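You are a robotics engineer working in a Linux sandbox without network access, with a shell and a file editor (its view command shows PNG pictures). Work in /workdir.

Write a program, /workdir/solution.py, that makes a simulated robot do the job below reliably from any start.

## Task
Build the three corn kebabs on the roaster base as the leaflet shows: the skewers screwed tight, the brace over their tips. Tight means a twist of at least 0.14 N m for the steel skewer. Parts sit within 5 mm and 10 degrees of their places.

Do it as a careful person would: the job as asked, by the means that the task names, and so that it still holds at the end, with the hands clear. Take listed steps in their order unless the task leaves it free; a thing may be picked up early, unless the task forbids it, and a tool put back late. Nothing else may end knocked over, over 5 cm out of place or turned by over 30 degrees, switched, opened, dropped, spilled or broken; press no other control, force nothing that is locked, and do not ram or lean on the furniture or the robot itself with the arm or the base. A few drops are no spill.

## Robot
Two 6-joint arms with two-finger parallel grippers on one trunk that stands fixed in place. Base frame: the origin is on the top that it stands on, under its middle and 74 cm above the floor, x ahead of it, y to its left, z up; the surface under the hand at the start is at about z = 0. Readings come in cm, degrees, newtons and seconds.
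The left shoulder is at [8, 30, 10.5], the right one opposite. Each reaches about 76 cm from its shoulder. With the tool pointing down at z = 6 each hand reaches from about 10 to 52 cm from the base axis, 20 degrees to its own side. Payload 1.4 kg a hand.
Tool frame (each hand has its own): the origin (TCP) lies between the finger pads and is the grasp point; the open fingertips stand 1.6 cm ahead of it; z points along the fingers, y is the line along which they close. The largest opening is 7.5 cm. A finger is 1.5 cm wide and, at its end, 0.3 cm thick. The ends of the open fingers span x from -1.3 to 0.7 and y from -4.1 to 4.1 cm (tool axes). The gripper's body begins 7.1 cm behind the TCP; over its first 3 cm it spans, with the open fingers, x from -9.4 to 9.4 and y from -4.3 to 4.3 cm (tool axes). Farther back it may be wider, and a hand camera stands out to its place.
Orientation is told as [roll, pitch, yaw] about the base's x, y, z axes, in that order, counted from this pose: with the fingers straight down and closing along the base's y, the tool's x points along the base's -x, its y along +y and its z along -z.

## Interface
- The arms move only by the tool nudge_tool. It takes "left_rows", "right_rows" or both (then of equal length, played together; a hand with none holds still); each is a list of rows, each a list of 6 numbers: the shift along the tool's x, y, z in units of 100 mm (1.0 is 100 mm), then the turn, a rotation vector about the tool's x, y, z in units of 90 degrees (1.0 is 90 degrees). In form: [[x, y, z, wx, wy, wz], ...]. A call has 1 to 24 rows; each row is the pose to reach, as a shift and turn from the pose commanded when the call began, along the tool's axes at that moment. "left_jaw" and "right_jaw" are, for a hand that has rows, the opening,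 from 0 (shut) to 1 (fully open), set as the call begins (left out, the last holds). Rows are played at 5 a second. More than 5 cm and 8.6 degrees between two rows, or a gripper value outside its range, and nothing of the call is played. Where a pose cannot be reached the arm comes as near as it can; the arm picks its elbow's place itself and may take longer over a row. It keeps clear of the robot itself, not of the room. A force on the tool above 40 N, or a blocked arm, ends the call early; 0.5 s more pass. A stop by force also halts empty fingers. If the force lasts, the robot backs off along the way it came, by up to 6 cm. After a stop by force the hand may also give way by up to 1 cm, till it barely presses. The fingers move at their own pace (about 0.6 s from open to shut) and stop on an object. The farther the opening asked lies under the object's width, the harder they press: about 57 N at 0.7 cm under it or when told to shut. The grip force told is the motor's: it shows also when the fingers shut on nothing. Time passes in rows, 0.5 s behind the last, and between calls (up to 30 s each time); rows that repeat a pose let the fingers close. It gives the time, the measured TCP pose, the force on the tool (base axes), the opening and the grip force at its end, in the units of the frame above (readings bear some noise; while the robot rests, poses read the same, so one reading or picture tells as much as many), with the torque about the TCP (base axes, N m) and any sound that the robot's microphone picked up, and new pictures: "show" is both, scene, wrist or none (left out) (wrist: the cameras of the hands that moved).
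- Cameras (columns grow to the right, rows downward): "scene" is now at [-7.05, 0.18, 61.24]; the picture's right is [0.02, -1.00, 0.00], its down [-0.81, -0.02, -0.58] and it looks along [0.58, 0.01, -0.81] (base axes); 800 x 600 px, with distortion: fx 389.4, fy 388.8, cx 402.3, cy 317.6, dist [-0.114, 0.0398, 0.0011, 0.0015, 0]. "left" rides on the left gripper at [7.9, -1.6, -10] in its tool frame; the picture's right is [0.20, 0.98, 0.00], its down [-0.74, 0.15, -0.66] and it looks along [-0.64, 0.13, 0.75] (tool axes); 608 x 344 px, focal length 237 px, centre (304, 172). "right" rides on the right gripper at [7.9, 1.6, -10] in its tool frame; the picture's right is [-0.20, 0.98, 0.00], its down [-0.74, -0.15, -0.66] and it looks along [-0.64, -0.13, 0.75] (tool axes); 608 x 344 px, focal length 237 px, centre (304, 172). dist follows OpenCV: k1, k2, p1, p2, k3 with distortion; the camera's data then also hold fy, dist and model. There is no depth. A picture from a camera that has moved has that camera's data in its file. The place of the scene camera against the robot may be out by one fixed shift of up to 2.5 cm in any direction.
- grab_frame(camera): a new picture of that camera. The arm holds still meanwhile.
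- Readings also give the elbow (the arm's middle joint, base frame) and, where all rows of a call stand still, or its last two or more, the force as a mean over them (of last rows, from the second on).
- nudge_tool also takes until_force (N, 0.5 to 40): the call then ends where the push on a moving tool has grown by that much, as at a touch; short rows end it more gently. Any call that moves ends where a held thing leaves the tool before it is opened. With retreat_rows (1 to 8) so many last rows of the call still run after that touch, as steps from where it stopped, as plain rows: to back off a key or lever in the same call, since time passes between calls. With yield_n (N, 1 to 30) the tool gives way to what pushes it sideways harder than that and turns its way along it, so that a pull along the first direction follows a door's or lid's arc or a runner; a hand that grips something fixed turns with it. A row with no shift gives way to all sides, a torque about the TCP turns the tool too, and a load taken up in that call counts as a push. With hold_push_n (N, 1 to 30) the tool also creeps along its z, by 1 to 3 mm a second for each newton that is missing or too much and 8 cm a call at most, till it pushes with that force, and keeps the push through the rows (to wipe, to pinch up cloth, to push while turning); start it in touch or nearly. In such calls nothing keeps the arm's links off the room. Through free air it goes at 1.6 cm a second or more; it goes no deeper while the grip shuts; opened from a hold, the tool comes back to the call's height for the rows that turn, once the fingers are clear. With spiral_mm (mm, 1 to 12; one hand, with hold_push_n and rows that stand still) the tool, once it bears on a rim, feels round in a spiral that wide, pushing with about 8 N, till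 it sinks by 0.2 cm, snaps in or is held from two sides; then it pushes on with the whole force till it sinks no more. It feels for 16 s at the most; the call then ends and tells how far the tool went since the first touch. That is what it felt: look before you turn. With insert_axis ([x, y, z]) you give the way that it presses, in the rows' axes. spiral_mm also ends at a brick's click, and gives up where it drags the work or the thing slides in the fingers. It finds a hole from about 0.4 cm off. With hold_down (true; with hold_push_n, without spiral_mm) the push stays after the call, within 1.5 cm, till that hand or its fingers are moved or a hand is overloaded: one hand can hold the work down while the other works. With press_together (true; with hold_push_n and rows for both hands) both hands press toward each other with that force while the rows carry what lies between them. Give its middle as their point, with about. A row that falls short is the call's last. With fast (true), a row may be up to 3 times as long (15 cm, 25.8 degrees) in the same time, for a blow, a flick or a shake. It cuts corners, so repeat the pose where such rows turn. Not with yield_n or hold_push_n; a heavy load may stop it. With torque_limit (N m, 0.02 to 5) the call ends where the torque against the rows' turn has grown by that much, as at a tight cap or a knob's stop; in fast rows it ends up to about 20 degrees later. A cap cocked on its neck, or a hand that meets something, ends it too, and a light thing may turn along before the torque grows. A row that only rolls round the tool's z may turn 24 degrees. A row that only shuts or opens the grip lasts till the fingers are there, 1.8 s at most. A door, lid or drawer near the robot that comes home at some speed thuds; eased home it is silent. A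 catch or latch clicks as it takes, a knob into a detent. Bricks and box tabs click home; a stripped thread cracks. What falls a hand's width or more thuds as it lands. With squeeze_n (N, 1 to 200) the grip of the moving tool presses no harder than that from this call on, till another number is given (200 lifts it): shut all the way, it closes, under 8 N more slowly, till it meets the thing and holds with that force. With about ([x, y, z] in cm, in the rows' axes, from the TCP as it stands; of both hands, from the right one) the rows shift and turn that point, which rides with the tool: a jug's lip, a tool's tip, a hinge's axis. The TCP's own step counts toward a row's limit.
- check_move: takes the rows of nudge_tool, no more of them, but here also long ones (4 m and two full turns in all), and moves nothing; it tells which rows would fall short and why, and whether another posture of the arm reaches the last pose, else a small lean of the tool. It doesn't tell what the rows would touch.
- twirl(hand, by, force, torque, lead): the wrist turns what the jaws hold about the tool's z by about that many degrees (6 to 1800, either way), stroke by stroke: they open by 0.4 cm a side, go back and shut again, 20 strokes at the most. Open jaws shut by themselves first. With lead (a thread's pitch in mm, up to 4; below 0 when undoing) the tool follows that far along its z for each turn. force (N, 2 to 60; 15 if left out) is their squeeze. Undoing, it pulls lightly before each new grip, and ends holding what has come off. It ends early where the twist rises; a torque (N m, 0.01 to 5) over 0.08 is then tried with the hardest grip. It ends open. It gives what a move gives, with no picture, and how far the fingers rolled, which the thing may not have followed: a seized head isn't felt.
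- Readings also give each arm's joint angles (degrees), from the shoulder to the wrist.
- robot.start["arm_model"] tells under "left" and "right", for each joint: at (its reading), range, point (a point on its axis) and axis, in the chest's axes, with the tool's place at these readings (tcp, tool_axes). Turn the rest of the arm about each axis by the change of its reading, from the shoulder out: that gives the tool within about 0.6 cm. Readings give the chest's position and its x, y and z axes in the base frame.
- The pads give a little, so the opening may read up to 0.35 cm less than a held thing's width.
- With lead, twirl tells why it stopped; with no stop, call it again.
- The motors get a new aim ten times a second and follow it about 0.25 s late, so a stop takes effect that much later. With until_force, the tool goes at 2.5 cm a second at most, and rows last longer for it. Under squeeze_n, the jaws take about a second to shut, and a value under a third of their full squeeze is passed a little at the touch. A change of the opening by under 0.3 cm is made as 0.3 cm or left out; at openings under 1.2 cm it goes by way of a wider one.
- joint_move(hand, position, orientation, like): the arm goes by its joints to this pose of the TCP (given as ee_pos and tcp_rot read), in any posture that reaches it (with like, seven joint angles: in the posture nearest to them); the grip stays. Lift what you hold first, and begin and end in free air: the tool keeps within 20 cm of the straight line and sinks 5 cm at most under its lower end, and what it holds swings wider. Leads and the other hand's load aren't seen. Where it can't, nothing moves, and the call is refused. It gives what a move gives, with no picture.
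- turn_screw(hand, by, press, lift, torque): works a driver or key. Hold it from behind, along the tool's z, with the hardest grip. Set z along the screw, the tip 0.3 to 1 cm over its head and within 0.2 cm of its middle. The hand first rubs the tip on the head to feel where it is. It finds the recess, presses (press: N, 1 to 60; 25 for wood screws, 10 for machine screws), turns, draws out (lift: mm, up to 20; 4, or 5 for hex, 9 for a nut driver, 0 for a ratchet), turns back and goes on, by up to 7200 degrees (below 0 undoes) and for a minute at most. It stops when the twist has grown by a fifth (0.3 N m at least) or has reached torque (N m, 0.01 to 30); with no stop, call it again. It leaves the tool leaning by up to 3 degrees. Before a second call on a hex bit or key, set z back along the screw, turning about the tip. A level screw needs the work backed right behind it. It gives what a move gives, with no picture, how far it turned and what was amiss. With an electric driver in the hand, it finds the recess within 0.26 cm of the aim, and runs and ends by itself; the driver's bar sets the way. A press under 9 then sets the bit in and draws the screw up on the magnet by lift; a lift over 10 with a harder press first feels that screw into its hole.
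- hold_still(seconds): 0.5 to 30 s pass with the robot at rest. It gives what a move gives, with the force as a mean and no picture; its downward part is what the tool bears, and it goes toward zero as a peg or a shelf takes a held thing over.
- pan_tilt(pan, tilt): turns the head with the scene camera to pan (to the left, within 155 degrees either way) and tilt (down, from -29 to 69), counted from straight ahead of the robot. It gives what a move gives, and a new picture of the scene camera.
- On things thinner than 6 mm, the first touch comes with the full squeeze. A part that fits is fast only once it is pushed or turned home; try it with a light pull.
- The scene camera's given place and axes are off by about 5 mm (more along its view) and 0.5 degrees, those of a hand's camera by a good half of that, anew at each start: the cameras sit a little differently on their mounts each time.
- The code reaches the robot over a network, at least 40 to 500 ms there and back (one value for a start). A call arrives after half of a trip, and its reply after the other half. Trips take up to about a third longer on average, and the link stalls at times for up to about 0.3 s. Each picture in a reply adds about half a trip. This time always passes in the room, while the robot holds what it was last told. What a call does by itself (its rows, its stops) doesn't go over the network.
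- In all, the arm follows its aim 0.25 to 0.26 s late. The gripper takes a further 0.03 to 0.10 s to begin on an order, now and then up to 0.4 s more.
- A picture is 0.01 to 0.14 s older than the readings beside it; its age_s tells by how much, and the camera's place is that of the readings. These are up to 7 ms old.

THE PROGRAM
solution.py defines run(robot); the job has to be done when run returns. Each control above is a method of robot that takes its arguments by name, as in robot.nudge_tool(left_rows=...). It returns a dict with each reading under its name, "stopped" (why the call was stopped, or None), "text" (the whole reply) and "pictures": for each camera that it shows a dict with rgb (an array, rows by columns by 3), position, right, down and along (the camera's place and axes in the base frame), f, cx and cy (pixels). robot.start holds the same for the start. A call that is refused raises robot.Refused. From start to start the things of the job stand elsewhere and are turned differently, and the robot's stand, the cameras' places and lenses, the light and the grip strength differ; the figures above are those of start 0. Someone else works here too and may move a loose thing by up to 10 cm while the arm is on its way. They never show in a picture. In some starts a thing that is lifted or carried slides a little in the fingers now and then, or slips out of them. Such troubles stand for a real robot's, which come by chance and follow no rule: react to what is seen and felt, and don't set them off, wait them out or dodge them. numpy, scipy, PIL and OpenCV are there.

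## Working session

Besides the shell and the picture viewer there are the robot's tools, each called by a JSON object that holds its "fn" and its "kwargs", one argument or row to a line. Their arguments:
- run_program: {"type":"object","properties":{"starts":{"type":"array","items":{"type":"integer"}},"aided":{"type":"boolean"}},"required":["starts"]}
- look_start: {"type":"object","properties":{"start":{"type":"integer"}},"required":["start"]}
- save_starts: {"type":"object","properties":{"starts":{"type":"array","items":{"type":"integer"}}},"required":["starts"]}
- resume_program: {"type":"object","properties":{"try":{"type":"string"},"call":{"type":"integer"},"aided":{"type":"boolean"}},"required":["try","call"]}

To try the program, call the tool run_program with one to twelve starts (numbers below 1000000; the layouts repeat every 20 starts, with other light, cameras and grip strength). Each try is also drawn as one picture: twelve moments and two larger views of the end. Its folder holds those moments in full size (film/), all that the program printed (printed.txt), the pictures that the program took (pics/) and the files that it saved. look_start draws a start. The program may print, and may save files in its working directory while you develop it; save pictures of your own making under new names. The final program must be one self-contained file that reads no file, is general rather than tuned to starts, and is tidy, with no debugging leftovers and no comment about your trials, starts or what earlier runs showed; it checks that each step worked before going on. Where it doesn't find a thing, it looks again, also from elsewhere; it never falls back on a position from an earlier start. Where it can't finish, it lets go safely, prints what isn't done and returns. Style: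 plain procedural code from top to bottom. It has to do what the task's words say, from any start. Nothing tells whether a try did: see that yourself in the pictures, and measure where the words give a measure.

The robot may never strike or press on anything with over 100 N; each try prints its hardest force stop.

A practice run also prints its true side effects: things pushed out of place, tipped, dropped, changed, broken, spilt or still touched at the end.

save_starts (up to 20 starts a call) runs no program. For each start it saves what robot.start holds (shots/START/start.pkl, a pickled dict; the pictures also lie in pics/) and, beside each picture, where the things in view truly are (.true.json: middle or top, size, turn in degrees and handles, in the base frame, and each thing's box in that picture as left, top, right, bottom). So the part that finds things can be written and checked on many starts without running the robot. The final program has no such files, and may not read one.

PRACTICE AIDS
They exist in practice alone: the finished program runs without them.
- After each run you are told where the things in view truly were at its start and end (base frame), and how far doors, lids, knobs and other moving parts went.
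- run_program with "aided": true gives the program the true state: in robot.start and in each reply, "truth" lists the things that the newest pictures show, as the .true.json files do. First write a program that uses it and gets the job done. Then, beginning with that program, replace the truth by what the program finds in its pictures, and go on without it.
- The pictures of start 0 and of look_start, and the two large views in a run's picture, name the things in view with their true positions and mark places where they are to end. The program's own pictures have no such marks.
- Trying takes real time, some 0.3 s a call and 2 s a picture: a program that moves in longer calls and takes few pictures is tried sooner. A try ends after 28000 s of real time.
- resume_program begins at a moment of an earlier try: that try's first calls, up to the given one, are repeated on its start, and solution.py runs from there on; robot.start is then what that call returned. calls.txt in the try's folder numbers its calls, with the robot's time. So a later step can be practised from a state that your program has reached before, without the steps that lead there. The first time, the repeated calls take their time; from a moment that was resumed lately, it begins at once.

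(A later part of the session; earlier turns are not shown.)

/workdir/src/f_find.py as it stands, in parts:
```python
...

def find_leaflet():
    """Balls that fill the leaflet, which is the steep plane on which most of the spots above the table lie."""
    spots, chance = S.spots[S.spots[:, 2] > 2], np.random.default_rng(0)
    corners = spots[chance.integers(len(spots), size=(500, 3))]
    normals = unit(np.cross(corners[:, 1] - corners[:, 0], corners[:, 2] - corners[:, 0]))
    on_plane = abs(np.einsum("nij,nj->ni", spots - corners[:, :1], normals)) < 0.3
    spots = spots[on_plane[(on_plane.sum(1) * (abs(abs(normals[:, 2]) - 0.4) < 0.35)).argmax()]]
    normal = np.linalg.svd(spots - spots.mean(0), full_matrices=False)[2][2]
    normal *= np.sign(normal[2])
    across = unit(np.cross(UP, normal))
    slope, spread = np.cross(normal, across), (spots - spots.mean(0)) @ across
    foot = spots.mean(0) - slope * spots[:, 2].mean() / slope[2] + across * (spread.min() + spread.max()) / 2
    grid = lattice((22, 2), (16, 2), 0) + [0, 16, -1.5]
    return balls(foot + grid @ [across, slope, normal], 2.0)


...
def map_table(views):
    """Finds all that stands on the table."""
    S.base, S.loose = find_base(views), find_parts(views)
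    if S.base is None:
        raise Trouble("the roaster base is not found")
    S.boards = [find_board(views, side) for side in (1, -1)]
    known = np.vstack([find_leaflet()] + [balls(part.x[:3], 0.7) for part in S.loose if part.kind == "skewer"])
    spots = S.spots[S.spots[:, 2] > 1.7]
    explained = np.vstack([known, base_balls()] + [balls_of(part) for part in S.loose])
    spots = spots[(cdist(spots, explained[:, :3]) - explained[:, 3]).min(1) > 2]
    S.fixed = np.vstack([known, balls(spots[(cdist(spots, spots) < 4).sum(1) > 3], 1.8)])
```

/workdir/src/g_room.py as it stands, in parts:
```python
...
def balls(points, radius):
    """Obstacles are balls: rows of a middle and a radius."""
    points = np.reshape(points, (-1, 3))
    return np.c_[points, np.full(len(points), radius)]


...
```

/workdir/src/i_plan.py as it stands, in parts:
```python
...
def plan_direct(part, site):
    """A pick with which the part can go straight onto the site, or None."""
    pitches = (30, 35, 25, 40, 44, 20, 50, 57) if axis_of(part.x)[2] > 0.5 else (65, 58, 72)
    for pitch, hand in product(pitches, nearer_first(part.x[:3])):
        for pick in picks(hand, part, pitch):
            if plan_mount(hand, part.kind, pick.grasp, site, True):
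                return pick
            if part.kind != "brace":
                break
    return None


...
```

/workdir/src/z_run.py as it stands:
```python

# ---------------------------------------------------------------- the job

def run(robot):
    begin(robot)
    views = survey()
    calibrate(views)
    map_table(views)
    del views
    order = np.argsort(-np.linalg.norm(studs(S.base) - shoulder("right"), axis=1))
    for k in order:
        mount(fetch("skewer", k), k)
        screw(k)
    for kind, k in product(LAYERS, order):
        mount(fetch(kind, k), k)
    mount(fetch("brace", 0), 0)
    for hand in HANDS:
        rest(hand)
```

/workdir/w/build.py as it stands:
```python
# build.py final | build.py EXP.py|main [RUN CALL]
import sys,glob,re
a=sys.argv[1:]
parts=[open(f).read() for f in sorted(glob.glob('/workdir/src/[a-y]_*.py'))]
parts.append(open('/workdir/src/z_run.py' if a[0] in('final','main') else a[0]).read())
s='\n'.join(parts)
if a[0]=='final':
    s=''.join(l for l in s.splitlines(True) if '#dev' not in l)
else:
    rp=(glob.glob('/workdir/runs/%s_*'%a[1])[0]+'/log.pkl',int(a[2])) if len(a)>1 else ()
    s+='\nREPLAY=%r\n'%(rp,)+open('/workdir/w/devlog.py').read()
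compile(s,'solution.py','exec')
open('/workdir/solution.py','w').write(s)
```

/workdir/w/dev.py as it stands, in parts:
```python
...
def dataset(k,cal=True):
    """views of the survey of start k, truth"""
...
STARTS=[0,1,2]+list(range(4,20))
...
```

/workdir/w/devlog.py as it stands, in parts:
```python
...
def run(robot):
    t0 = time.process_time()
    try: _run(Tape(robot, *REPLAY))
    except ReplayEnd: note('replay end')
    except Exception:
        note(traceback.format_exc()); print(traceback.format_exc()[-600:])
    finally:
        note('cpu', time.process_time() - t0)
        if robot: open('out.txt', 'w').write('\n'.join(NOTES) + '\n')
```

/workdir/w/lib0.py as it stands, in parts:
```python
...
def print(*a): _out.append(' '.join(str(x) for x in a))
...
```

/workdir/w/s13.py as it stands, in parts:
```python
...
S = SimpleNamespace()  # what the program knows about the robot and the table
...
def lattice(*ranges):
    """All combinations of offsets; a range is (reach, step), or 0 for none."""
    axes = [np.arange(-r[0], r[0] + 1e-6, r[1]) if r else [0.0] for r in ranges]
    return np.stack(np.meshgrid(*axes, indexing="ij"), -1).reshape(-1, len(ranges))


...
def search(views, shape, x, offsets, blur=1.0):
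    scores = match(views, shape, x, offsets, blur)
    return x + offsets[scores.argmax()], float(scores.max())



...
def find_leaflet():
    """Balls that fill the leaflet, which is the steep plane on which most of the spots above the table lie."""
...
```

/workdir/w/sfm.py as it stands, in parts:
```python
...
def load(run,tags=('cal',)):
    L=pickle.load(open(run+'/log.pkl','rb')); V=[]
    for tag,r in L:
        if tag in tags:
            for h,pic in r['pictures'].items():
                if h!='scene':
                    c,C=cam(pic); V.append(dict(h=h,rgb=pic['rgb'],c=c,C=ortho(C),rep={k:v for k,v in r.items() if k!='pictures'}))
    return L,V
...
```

```bash
cd /workdir && cat > w/t.py <<'EOF'
exec(open('w/dev.py').read())
for k in STARTS:
    S.fault,S.spots,_=pickle.load(open('w/cal/%d.pkl'%k,'rb'));B=find_leaflet()
    base=pickle.load(open('w/cal/M%d.pkl'%k,'rb'))[1]
    T=[t for t in pickle.load(open('w/cal/T%d.pkl'%k,'rb')) if 'leaf' in t['name']]
    print(k,B[:,1].mean().round(1),B[B[:,2]<0,0].mean().round(1),'base',base[[0,1,5]],[(t['centre'],t['size'],t['yaw']) for t in T])
EOF
python3 w/t.py
```

```text
0 0.6 49.8 base [32.25 -0.33 -0.89] []
1 9.1 55.5 base [36.04  7.35 -0.67] []
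2 4.7 54.8 base [39.25  4.53 -2.28] []
4 9.7 54.8 base [39.71  8.42 -3.89] []
5 -2.2 55.5 base [39.99 -0.56 -7.59] []
6 21.5 50.1 base [32.69 18.53  0.06] []
7 -1.7 54.6 base [37.45 -6.1   0.01] []
8 -0.1 54.9 base [37.13  0.57  0.11] []
9 1.6 55.0 base [36.62  5.69  0.66] []
10 15.4 55.6 base [39.53 13.55 -0.65] []
11 13.3 55.5 base [39.46 12.56 -3.41] []
12 -5.7 56.2 base [37.66 -6.72 -0.81] []
13 10.0 55.0 base [38.24  7.86 -2.85] []
14 14.4 56.3 base [37.78 14.97 -8.56] []
15 -5.9 55.9 base [41.27 -4.86  2.16] []
16 9.8 54.8 base [39.36  9.97 -1.07] []
17 7.5 50.6 base [32.24  3.94  0.78] []
18 9.1 50.1 base [32.94  8.16  6.58] []
19 9.7 49.3 base [32.5   9.04 -0.21] [([58.0, 8.6, 13.3], [42.0, 19.3, 26.5], -87.0)]
```

```bash
cd /workdir && python3 - <<'EOF'
def sub(f,a,b,n=1):
    s=open(f).read(); assert a in s,(f,a); open(f,'w').write(s.replace(a,b) if n==0 else s.replace(a,b,n))
F='src/f_find.py'
sub(F,'def find_leaflet():','def find_leaflet(views):')
sub(F,'''    grid = lattice((22, 2), (16, 2), 0) + [0, 16, -1.5]
    return balls(foot + grid @ [across, slope, normal], 2.0)
''','''
    def sides(x, view):
        return [foot + (x[0] + side) * across + np.linspace(2 * slope, 28 * slope, 20) for side in (21, -21)]

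    x, share = search(views, sides, [0], lattice((5, 0.1)), 1.5)
    S.leaf = x, share, foot + x * across + 15.3 * slope  #dev
    grid = lattice((20, 2), (16, 2), 0) + [x[0], 16, -1.4]
    return balls(foot + grid @ [across, slope, normal], 2.0)
''')
sub(F,'[find_leaflet()]','[find_leaflet([view for view in views if view.name == "scene"])]')
sub('src/i_plan.py','(30, 35, 25, 40, 44, 20, 50, 57)','(30, 35, 25, 40, 44, 20, 50, 57, 65)')
EOF
cat > w/t.py <<'EOF'
exec(open('w/dev.py').read())
for k in STARTS:
    V,T=dataset(k);find_leaflet([v for v in V if v.name=='scene']);print(k,S.leaf,[t['centre'] for t in T if 'leaf' in t['name']])
EOF
python3 w/t.py
```

```text
0 (array([1.6]), 0.4834558457463071, array([56.16, -0.96, 13.23])) []
1 (array([0.1]), 0.49807720785644544, array([61.92,  9.04, 13.2 ])) []
2 (array([0.7]), 0.521049548138459, array([61.15,  4.03, 13.24])) []
4 (array([0.7]), 0.49683212982062946, array([61.22,  9.  , 13.23])) []
5 (array([0.7]), 0.5158230703562058, array([61.88, -2.89, 13.25])) []
6 (array([0.6]), 0.39283153309708113, array([56.45, 20.89, 13.23])) []
7 (array([0.7]), 0.5313976403503846, array([61.08, -2.48, 13.21])) []
8 (array([0.9]), 0.5186377586650213, array([61.3 , -0.97, 13.23])) []
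9 (array([-0.5]), 0.4827082439998545, array([61.34,  2.2 , 13.24])) []
10 (array([0.2]), 0.6097666759154601, array([62.01, 15.2 , 13.23])) []
11 (array([-0.5]), 0.5478386530603171, array([61.87, 13.77, 13.24])) []
12 (array([0.7]), 0.5544138082938991, array([62.61, -6.43, 13.23])) []
13 (array([0.9]), 0.5765262816303333, array([61.28,  9.13, 13.26])) []
14 (array([0.5]), 0.4941548262832276, array([62.65, 13.89, 13.24])) []
15 (array([0.7]), 0.5228258607677142, array([62.32, -6.59, 13.22])) []
16 (array([0.7]), 0.559619768484206, array([61.14,  9.06, 13.24])) []
17 (array([1.2]), 0.5124384110675834, array([56.99,  6.36, 13.22])) []
18 (array([0.5]), 0.49945318571359304, array([56.49,  8.56, 13.25])) []
19 (array([1.1]), 0.4818173299019932, array([55.76,  8.48, 13.21])) [[58.0, 8.6, 13.3]]
```

```bash
cd /workdir && python3 w/build.py main; sed -i 's/print(traceback.format_exc()\[-600:\])/print(traceback.format_exc()[-160:])/' w/devlog.py; python3 w/build.py main
```

```text
(no output)
```

{"fn": "run_program", "kwargs": {
  "starts": [0,1,2,5],
  "aided": true
}}

```text
start 0: the program ran to its end; ended at 534 s after 248 calls; force stops 0; side effects: none; picture: runs/015_start0/film.png
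truly, at the start (base frame, cm): roaster base middle [32.3, -0.3, 1.2], turned -91.0 degrees; corn wheel middle [17.2, 22.6, 1.1], turned -91.0 degrees; corn wheel middle [23.6, 39.6, 1.8], turned 86.0 degrees; corn wheel middle [33.3, 38.7, 2.0], turned 150.0 degrees; zucchini round middle [24.8, -19.4, 2.1], turned -102.0 degrees; zucchini round middle [44.3, -19.9, 1.5], turned 102.0 degrees; zucchini round middle [44.0, -29.1, 1.7], turned -16.0 degrees; sausage round middle [38.4, -13.2, 1.7], turned -8.0 degrees; sausage round middle [30.4, -26.6, 2.2], turned -87.0 degrees; sausage round middle [12.9, -19.8, 1.0], turned -147.0 degrees; corn wheel middle [15.4, 30.6, 1.1], turned -167.0 degrees; corn wheel middle [30.7, 25.7, 2.3], turned -90.0 degrees; corn wheel middle [21.6, 14.8, 2.3], turned -99.0 degrees; skewer brace middle [45.9, 28.9, 3.2], turned -77.0 degrees; steel skewer middle [38.1, -18.4, 8.0], turned -87.0 degrees; steel skewer middle [38.4, -26.2, 8.0], turned -87.0 degrees
truly, at the end (base frame, cm): roaster base middle [32.3, -0.3, 1.2], turned -91.0 degrees; corn wheel middle [17.2, 22.6, 1.1], turned -91.0 degrees; corn wheel middle [23.6, 39.6, 1.8], turned 86.0 degrees; corn wheel middle [33.3, 38.7, 2.0], turned 150.0 degrees; zucchini round middle [24.8, -19.4, 2.1], turned -102.0 degrees; zucchini round middle [44.3, -19.9, 1.5], turned 102.0 degrees; zucchini round middle [44.0, -29.1, 1.7], turned -16.0 degrees; sausage round middle [38.4, -13.2, 1.7], turned -8.0 degrees; sausage round middle [30.4, -26.6, 2.2], turned -87.0 degrees; sausage round middle [12.9, -19.8, 1.0], turned -147.0 degrees; corn wheel middle [15.4, 30.6, 1.1], turned -167.0 degrees; corn wheel middle [30.7, 25.7, 2.3], turned -90.0 degrees; corn wheel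 middle [21.6, 14.8, 2.3], turned -99.0 degrees; skewer brace middle [45.9, 28.9, 3.2], turned -77.0 degrees; steel skewer middle [34.1, -7.9, 2.0], turned 128.0 degrees; steel skewer middle [38.4, -26.2, 8.0], turned -87.0 degrees
(k)
    ~~~~~^^^
  File "solution.py", line 1645, in screw
    raise Trouble("the skewer does not get tight")
<run_path>.Trouble: the skewer does not get tight

start 1: the program ran to its end; ended at 1039 s after 560 calls; force stops 0; side effects: none; picture: runs/015_start1/film.png
truly, at the start (base frame, cm): roaster base middle [36.1, 7.4, 1.2], turned -91.0 degrees; corn wheel middle [45.2, 24.8, 2.3], turned 151.0 degrees; corn wheel middle [17.5, 23.0, 1.1], turned -175.0 degrees; zucchini round middle [51.6, -25.6, 0.9], turned 180.0 degrees; zucchini round middle [49.8, -7.5, 1.6], turned 133.0 degrees; zucchini round middle [30.0, -22.2, 2.1], turned -148.0 degrees; sausage round middle [50.7, -17.2, 1.0], turned 122.0 degrees; sausage round middle [36.4, -17.0, 2.2], turned -87.0 degrees; sausage round middle [39.4, -24.7, 2.2], turned 49.0 degrees; corn wheel middle [35.6, 49.4, 1.9], turned 68.0 degrees; corn wheel middle [34.6, 36.2, 2.3], turned -93.0 degrees; corn wheel middle [29.1, 25.0, 2.3], turned -161.0 degrees; skewer brace middle [51.3, 40.4, 3.2], turned -76.0 degrees; steel skewer middle [43.9, -8.8, 8.0], turned -87.0 degrees; steel skewer middle [44.3, -16.6, 8.0], turned -87.0 degrees; steel skewer middle [44.7, -24.4, 8.0], turned -87.0 degrees
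truly, at the end (base frame, cm): roaster base middle [36.1, 7.4, 1.2], turned -91.0 degrees; corn wheel middle [23.3, 44.1, 2.0], turned -180.0 degrees; corn wheel middle [33.5, 11.9, 4.3], turned 122.0 degrees; corn wheel middle [17.5, 23.0, 1.1], turned -175.0 degrees; zucchini round middle [51.6, -25.6, 0.9], turned 180.0 degrees; zucchini round middle [49.8, -7.5, 1.6], turned 133.0 degrees; zucchini round middle [30.0, -22.2, 2.1], turned -148.0 degrees; sausage round middle [50.7, -17.2, 1.0], turned 122.0 degrees; sausage round middle [36.3, -17.0, 2.2], turned -87.0 degrees; sausage round middle [39.3, -24.7, 2.2], turned 49.0 degrees; corn wheel middle [34.6, 36.2, 2.3], turned -93.0 degrees; corn wheel middle [41.2, 7.3, 4.3], turned 170.0 degrees; skewer brace middle [51.3, 40.4, 3.2], turned -76.0 degrees; steel skewer middle [41.3, 7.4, 8.0], turned -66.0 degrees; steel skewer middle [33.5, 11.9, 8.0], turned -45.0 degrees; steel skewer middle [33.4, 2.9, 8.0], turned -36.0 degrees
496, in take
    raise Trouble(f"the {hand} hand is held up on its way to the {part.kind}")
<run_path>.Trouble: the left hand is held up on its way to the corn

start 2: the program ran to its end; ended at 934 s after 517 calls; force stops 0; side effects: none; picture: runs/015_start2/film.png
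truly, at the start (base frame, cm): roaster base middle [39.3, 4.6, 1.2], turned -92.0 degrees; corn wheel middle [18.8, 31.5, 1.1], turned 161.0 degrees; corn wheel middle [35.6, 46.9, 1.1], turned 13.0 degrees; corn wheel middle [17.7, 19.3, 1.1], turned -112.0 degrees; zucchini round middle [38.2, -9.8, 2.1], turned 18.0 degrees; zucchini round middle [19.7, -12.0, 0.9], turned 35.0 degrees; zucchini round middle [24.9, -34.8, 1.6], turned -162.0 degrees; sausage round middle [50.4, -11.2, 1.0], turned -174.0 degrees; sausage round middle [36.0, -21.5, 2.2], turned -90.0 degrees; sausage round middle [20.0, -20.3, 1.0], turned 18.0 degrees; corn wheel middle [44.0, 20.1, 2.3], turned -167.0 degrees; corn wheel middle [34.4, 30.0, 2.3], turned -90.0 degrees; corn wheel middle [30.2, 37.3, 2.3], turned 168.0 degrees; skewer brace middle [47.9, 36.6, 3.2], turned -16.0 degrees; steel skewer middle [44.0, -13.7, 8.0], turned -90.0 degrees; steel skewer middle [44.0, -21.5, 8.0], turned -90.0 degrees
truly, at the end (base frame, cm): roaster base middle [39.3, 4.6, 1.2], turned -93.0 degrees; corn wheel middle [35.6, 46.9, 1.1], turned 13.0 degrees; corn wheel middle [17.7, 19.3, 1.1], turned -112.0 degrees; zucchini round middle [38.2, -9.8, 2.1], turned 18.0 degrees; zucchini round middle [19.7, -12.0, 0.9], turned 35.0 degrees; zucchini round middle [24.9, -34.8, 1.6], turned -162.0 degrees; sausage round middle [50.4, -11.2, 1.0], turned -174.0 degrees; sausage round middle [36.0, -21.5, 2.2], turned -90.0 degrees; sausage round middle [20.0, -20.3, 1.0], turned 18.0 degrees; corn wheel middle [30.2, 37.3, 2.3], turned 168.0 degrees; skewer brace middle [47.9, 36.6, 3.2], turned -16.0 degrees; steel skewer middle [37.5, -2.3, 2.0], turned 118.0 degrees; steel skewer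 middle [29.5, 4.1, 2.1], turned -64.0 degrees; steel skewer middle [35.3, 9.4, 4.5], turned -162.0 degrees; skewer board middle [36.0, -21.5, 1.0], turned -90.0 degrees; checked napkin middle [44.0, -45.3, 1.8], its own corners [[49.3, -41.9, 0.1], [52.6, -47.5, 2.3], [44.2, -51.5, 0.1], [34.6, -35.6, 0.1]], 24% lying open
(k)
    ~~~~~^^^
  File "solution.py", line 1645, in screw
    raise Trouble("the skewer does not get tight")
<run_path>.Trouble: the skewer does not get tight

start 5: the program ran to its end; ended at 516 s after 264 calls; force stops 0; side effects: none; picture: runs/015_start5/film.png
truly, at the start (base frame, cm): roaster base middle [40.0, -0.5, 1.2], turned -98.0 degrees; corn wheel middle [23.2, 36.4, 2.0], turned 20.0 degrees; corn wheel middle [34.8, 42.5, 1.1], turned -62.0 degrees; corn wheel middle [19.3, 19.7, 1.1], turned 117.0 degrees; zucchini round middle [30.9, -25.2, 2.1], turned -96.0 degrees; zucchini round middle [18.2, -23.7, 0.9], turned 158.0 degrees; zucchini round middle [50.0, -20.3, 1.6], turned 86.0 degrees; sausage round middle [36.0, -26.5, 2.2], turned -90.0 degrees; sausage round middle [49.6, -36.3, 1.7], turned -117.0 degrees; corn wheel middle [23.4, 29.6, 2.1], turned -10.0 degrees; corn wheel middle [35.1, 27.4, 2.3], turned -88.0 degrees; corn wheel middle [42.9, 21.9, 2.3], turned 120.0 degrees; skewer brace middle [47.0, 40.0, 3.2], turned -14.0 degrees; steel skewer middle [44.0, -18.7, 8.0], turned -90.0 degrees; steel skewer middle [44.0, -26.5, 8.0], turned -90.0 degrees; steel skewer middle [44.0, -34.3, 8.0], turned -90.0 degrees
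truly, at the end (base frame, cm): roaster base middle [40.0, -0.5, 1.2], turned -98.0 degrees; corn wheel middle [23.2, 36.4, 2.0], turned 20.0 degrees; corn wheel middle [34.8, 42.5, 1.1], turned -62.0 degrees; corn wheel middle [19.3, 19.7, 1.1], turned 117.0 degrees; zucchini round middle [18.2, -23.7, 0.9], turned 158.0 degrees; sausage round middle [22.6, -41.2, 1.0], turned -131.0 degrees; sausage round middle [49.6, -36.3, 1.7], turned -117.0 degrees; corn wheel middle [23.4, 29.6, 2.1], turned -10.0 degrees; corn wheel middle [35.1, 27.4, 2.3], turned -88.0 degrees; corn wheel middle [42.9, 21.9, 2.3], turned 120.0 degrees; skewer brace middle [47.0, 40.0, 3.2], turned -14.0 degrees; steel skewer middle [38.6, -8.2, 2.0], turned -55.0 degrees; steel skewer middle [44.0, -26.5, 8.0], turned -90.0 degrees; steel skewer middle [44.0, -34.3, 8.0], turned -90.0 degrees; kebab leaflet middle [64.2, -2.9, 13.3], turned -91.0 degrees; corn wheel board middle [37.7, 27.5, 0.6], turned -88.0 degrees
(k)
    ~~~~~^^^
  File "solution.py", line 1645, in screw
    raise Trouble("the skewer does not get tight")
<run_path>.Trouble: the skewer does not get tight
```

```bash
cd /workdir; for k in 0 5; do grep -v "^  #" runs/015_start$k/out.txt | cut -c1-200 | head -42; echo; done
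```

```text
calibrated 526 spots [0.16 0.34] slack [0.07 0.02 0.02 0.03 0.03 0.02]
take skewer right [ 38.07 -18.42   1.18   0.13  -0.25   0.  ] n 71
    sight skewer [-0.01  0.04 -0.    0.03  0.4   0.  ] share 0.876 like 1.752
    width 0.4
    held skewer n 82 slip [ 0.01 -0.06 -0.07  0.14 -0.61 -0.01] share 0.742 0.74 at [ 38.15 -18.35   1.11  -0.37  -0.18  -0.01] true-est [-0.01 -0.02  0.14]
    held skewer n 84 slip [ 0.   -0.06 -0.05  0.15 -0.56 -0.01] share 0.834 0.83 at [ 37.67 -18.56   3.57   0.41   0.12  -0.11] true-est [-0.02  0.04  0.08]
mount skewer 0 [37.44 -0.38  2.25] low 1.265 n 84
    held skewer n 88 slip [-0.02 -0.04 -0.47 -0.05 -3.84  0.03] share 0.7 0.65 at [37.43 -0.26  4.54 -2.02 -1.15 19.68] true-est [-0.1  -0.01  0.41]
    site [-0.01 -0.05 -0.19 -0.17 -1.71  0.03 -0.1  -0.03 -0.02 -0.01 -0.02 -0.16] shares [0.65 0.91 0.53 0.71] off [-0.31 -0.07  2.56]
    held skewer n 93 slip [-0.02 -0.04 -0.46  0.01 -3.97  0.04] share 0.692 0.64 at [37.82 -0.15  2.4  -1.52 -1.6  19.81] true-est [-0.14  0.04  0.46]
    site [-0.01 -0.04 -0.16 -0.02 -1.52  0.04 -0.13  0.03 -0.09 -0.02 -0.03  0.03] shares [0.69 0.91 0.64 0.67] off [0.02 0.07 0.36]
    held skewer n 95 slip [-0.02 -0.05 -0.34  0.07 -3.1   0.04] share 0.567 0.57 at [37.58 -0.42  1.94 -0.82 -1.22 19.86] true-est [-0.18  0.06  0.42]
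    sunk [ 0.02  0.02 -0.4 ] [-1.9 -1.4  4.1]
    held skewer n 98 slip [-0.02 -0.05 -0.38  0.12 -3.35  0.04] share 0.696 0.65 at [37.49 -0.53  3.4  -0.47 -0.96 19.85] true-est [-0.13  0.05  0.35]
    site [-0.01 -0.04 -0.17 -0.03 -1.6   0.03 -0.16  0.04 -0.04  0.   -0.03 -0.13] shares [0.73 0.93 0.55 0.68] off [-0.28 -0.24  1.32]
    held skewer n 106 slip [-0.02 -0.05 -0.35  0.06 -3.15  0.04] share 0.657 0.66 at [37.75 -0.28  2.71 -1.12 -1.11 19.82] true-est [-0.12  0.01  0.35]
    site [-0.   -0.05 -0.15 -0.   -1.35  0.03 -0.09 -0.02 -0.09 -0.01 -0.01  0.06] shares [0.75 0.87 0.61 0.68] off [ 0.06 -0.07  0.58]
    held skewer n 108 slip [-0.02 -0.05 -0.32  0.1  -2.91  0.04] share 0.629 0.53 at [37.6  -0.52  2.   -0.98 -1.06 19.92] true-est [-0.18  0.04  0.36]
    sunk [ 0.07 -0.15 -0.34] [0.9 0.5 4.7]
    held skewer n 111 slip [-0.02 -0.04 -0.4   0.06 -3.46  0.04] share 0.677 0.68 at [37.49 -0.44  3.37 -0.85 -0.99 20.16] true-est [-0.09  0.05  0.38]
    site [-0.   -0.05 -0.1   0.1  -0.99  0.03 -0.1   0.01 -0.03 -0.   -0.02 -0.17] shares [0.83 0.92 0.61 0.69] off [-0.29 -0.22  1.38]
    held skewer n 120 slip [-0.02 -0.05 -0.38  0.02 -3.39  0.03] share 0.68 0.68 at [37.94 -0.46  2.29 -1.7  -1.11 20.23] true-est [-0.14  0.1   0.36]
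    site [-0.   -0.06 -0.09  0.06 -0.78  0.04 -0.09  0.07 -0.07 -0.02 -0.03 -0.03] shares [0.78 0.83 0.57 0.67] off [ 0.17 -0.2   0.27]
    held skewer n 124 slip [-0.01 -0.05 -0.3  -0.12 -2.72  0.02] share 0.591 0.59 at [37.9  -0.31  2.46 -1.48 -1.24 20.31] true-est [-0.13  0.06  0.29]
    site [ 0.   -0.05 -0.1   0.02 -0.96  0.03 -0.1   0.03 -0.1  -0.02 -0.02  0.01] shares [0.83 0.91 0.61 0.69] off [ 0.2  -0.02  0.31]
    held skewer n 126 slip [-0.02 -0.05 -0.42 -0.21 -3.41  0.02] share 0.598 0.6 at [37.86 -0.4   1.86 -2.09 -1.75 20.26] true-est [-0.22  0.01  0.49]
    sunk [ 0.34  0.02 -0.48] [-0.5 -0.4  3.2]
    low [37.88 -0.45  1.85 -2.38 -2.02 20.26] [-0.1 -0.6  6. ]
    sight skewer [-0.03  0.34 -0.   -0.12 -0.37  0.  ] share 0.213 like 0.425
spin left [  30.99 -119.01] n 130
    stroke 0.0 None [ 0.02 -0.06 -0.01] [-1.8  0.8 -1.1]
      TRUE []
    stroke 0.0 None [ 0.03 -0.02  0.05] [-1.5  0.8 -1.4]
      TRUE []
    stroke 0.0 None [-0.01  0.04 -0.05] [ 2.  -1.4  0.4]
      TRUE []
    stroke 0.0 None [ 0.   -0.03  0.01] [-0.9  1.  -1.4]
      TRUE []
    stroke 0.03 None [-0.03 -0.05  0.01] [-1.5  1.7 -0.5]
      TRUE []
    stroke 0.07 None [ 0.04 -0.06  0.03] [-4.4  2.3 -2.6]
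      TRUE []

calibrated 644 spots [0.19 0.41] slack [0.08 0.02 0.03 0.03 0.03 0.02]
take skewer right [ 43.98 -18.71   1.2    0.29  -0.28   0.  ] n 71
    sight skewer [-0.04  0.01 -0.   -0.53  0.31  0.  ] share 0.712 like 1.425
    width 0.4
    held skewer n 82 slip [ 0.01 -0.01 -0.16 -1.09 -2.09 -0.04] share 0.596 0.6 at [ 44.29 -18.84   1.03  -2.57   0.35  -0.06] true-est [ 0.02 -0.    0.23]
    held skewer n 84 slip [ 0.    0.    0.03 -1.   -0.23 -0.04] share 0.573 0.57 at [ 43.5  -19.03   3.78   0.27   1.18   0.01] true-est [ 0.07 -0.01 -0.03]
mount skewer 0 [45.14 -1.22  2.23] low 1.251 n 84
    held skewer n 87 slip [-0.02 -0.03 -0.39 -1.49 -3.23  0.12] share 0.435 0.43 at [45.2  -1.1   4.53 -1.88 -1.2  19.93] true-est [ 0.12 -0.05  0.33]
    site [-0.02 -0.05 -0.35 -1.42 -2.86  0.21  0.   -0.06 -0.03  0.01 -0.01  0.04] shares [0.4  0.9  0.48 0.67] off [0.02 0.02 2.3 ]
    held skewer n 96 slip [-0.01 -0.04 -0.59 -1.69 -5.05  0.04] share 0.443 0.44 at [45.32 -1.08  2.14 -1.5  -0.78 19.65] true-est [ 0.05 -0.02  0.61]
    site [-0.02 -0.02 -0.32 -1.35 -3.38  0.07 -0.03 -0.04 -0.07 -0.   -0.01  0.07] shares [0.39 0.73 0.46 0.67] off [-0.07  0.    0.11]
    held skewer n 104 slip [-0.02 -0.04 -0.61 -1.77 -5.47  0.06] share 0.429 0.43 at [45.44 -1.05  2.57 -1.76 -1.12 19.75] true-est [-0.03  0.08  0.59]
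    site [-0.   -0.02 -0.28 -1.29 -3.22  0.04 -0.07  0.   -0.11  0.   -0.01  0.1 ] shares [0.38 0.84 0.5  0.68] off [-0.06  0.05  0.57]
    held skewer n 106 slip [-0.02 -0.03 -0.59 -1.73 -5.23  0.01] share 0.385 0.39 at [45.13 -1.07  1.74 -1.64 -1.06 19.71] true-est [ 0.07 -0.    0.62]
    sunk [-0.09  0.16 -0.6 ] [-1.5 -1.1  1.9]
    low [45.15 -1.12  1.75 -1.8  -1.18 19.61] [1.2 1.3 4.9]
    sight skewer [ 0.3   0.4  -0.   -0.33  0.13  0.  ] share 0.108 like 0.215
spin right [ 96.33 -23.67] n 110
    stroke 0.0 None [0.02 0.02 0.05] [-3.5 -4.9 -2.4]
      TRUE []
    stroke 0.0 None [ 0.02 -0.01  0.04] [-2.7 -2.9 -1.3]
      TRUE []
    stroke 0.0 None [0.02 0.03 0.  ] [-1.9 -2.9 -1.7]
      TRUE []
    stroke 0.0 None [-0.01  0.04  0.01] [-2.8 -1.9 -1.5]
      TRUE []
    stroke 0.0 None [0.02 0.   0.02] [-1.3 -1.9 -1.1]
      TRUE []
    stroke 0.0 None [0.02 0.   0.  ] [-1.7 -2.8 -1.1]
      TRUE []
    stroke 0.0 None [-0.01 -0.04 -0.01] [-2.2 -3.2 -1.5]
      TRUE []
    stroke 0.0 None [0.03 0.01 0.06] [-1.1 -2.  -1.9]
      TRUE []
    stroke 0.0 None [ 0.01 -0.02  0.05] [-4.3 -4.6 -3. ]
      TRUE []
    stroke 0.0 None [ 0.02  0.02 -0.02] [-2.2 -2.5 -1. ]
      TRUE []
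tighten right [161.33 131.33] n 166
    stroke 0.0 None [-0.03 -0.02  0.01] [-1.4 -1.8  0. ]
      TRUE []
    stroke 0.52 None [ 0.02 -0.07  0.  ] [-0.9 -2.5 -2.1]
```

```bash
cd /workdir; ls; wc -l src/*.py
```

```text
pics
runs
shots
solution.py
src
start0
w
  139 src/a_kin.py
  230 src/b_view.py
  135 src/c_cal.py
  134 src/d_move.py
   90 src/e_shapes.py
  263 src/f_find.py
  157 src/g_room.py
   44 src/h_survey.py
  173 src/i_plan.py
  272 src/j_act.py
   18 src/z_run.py
 1655 total
```

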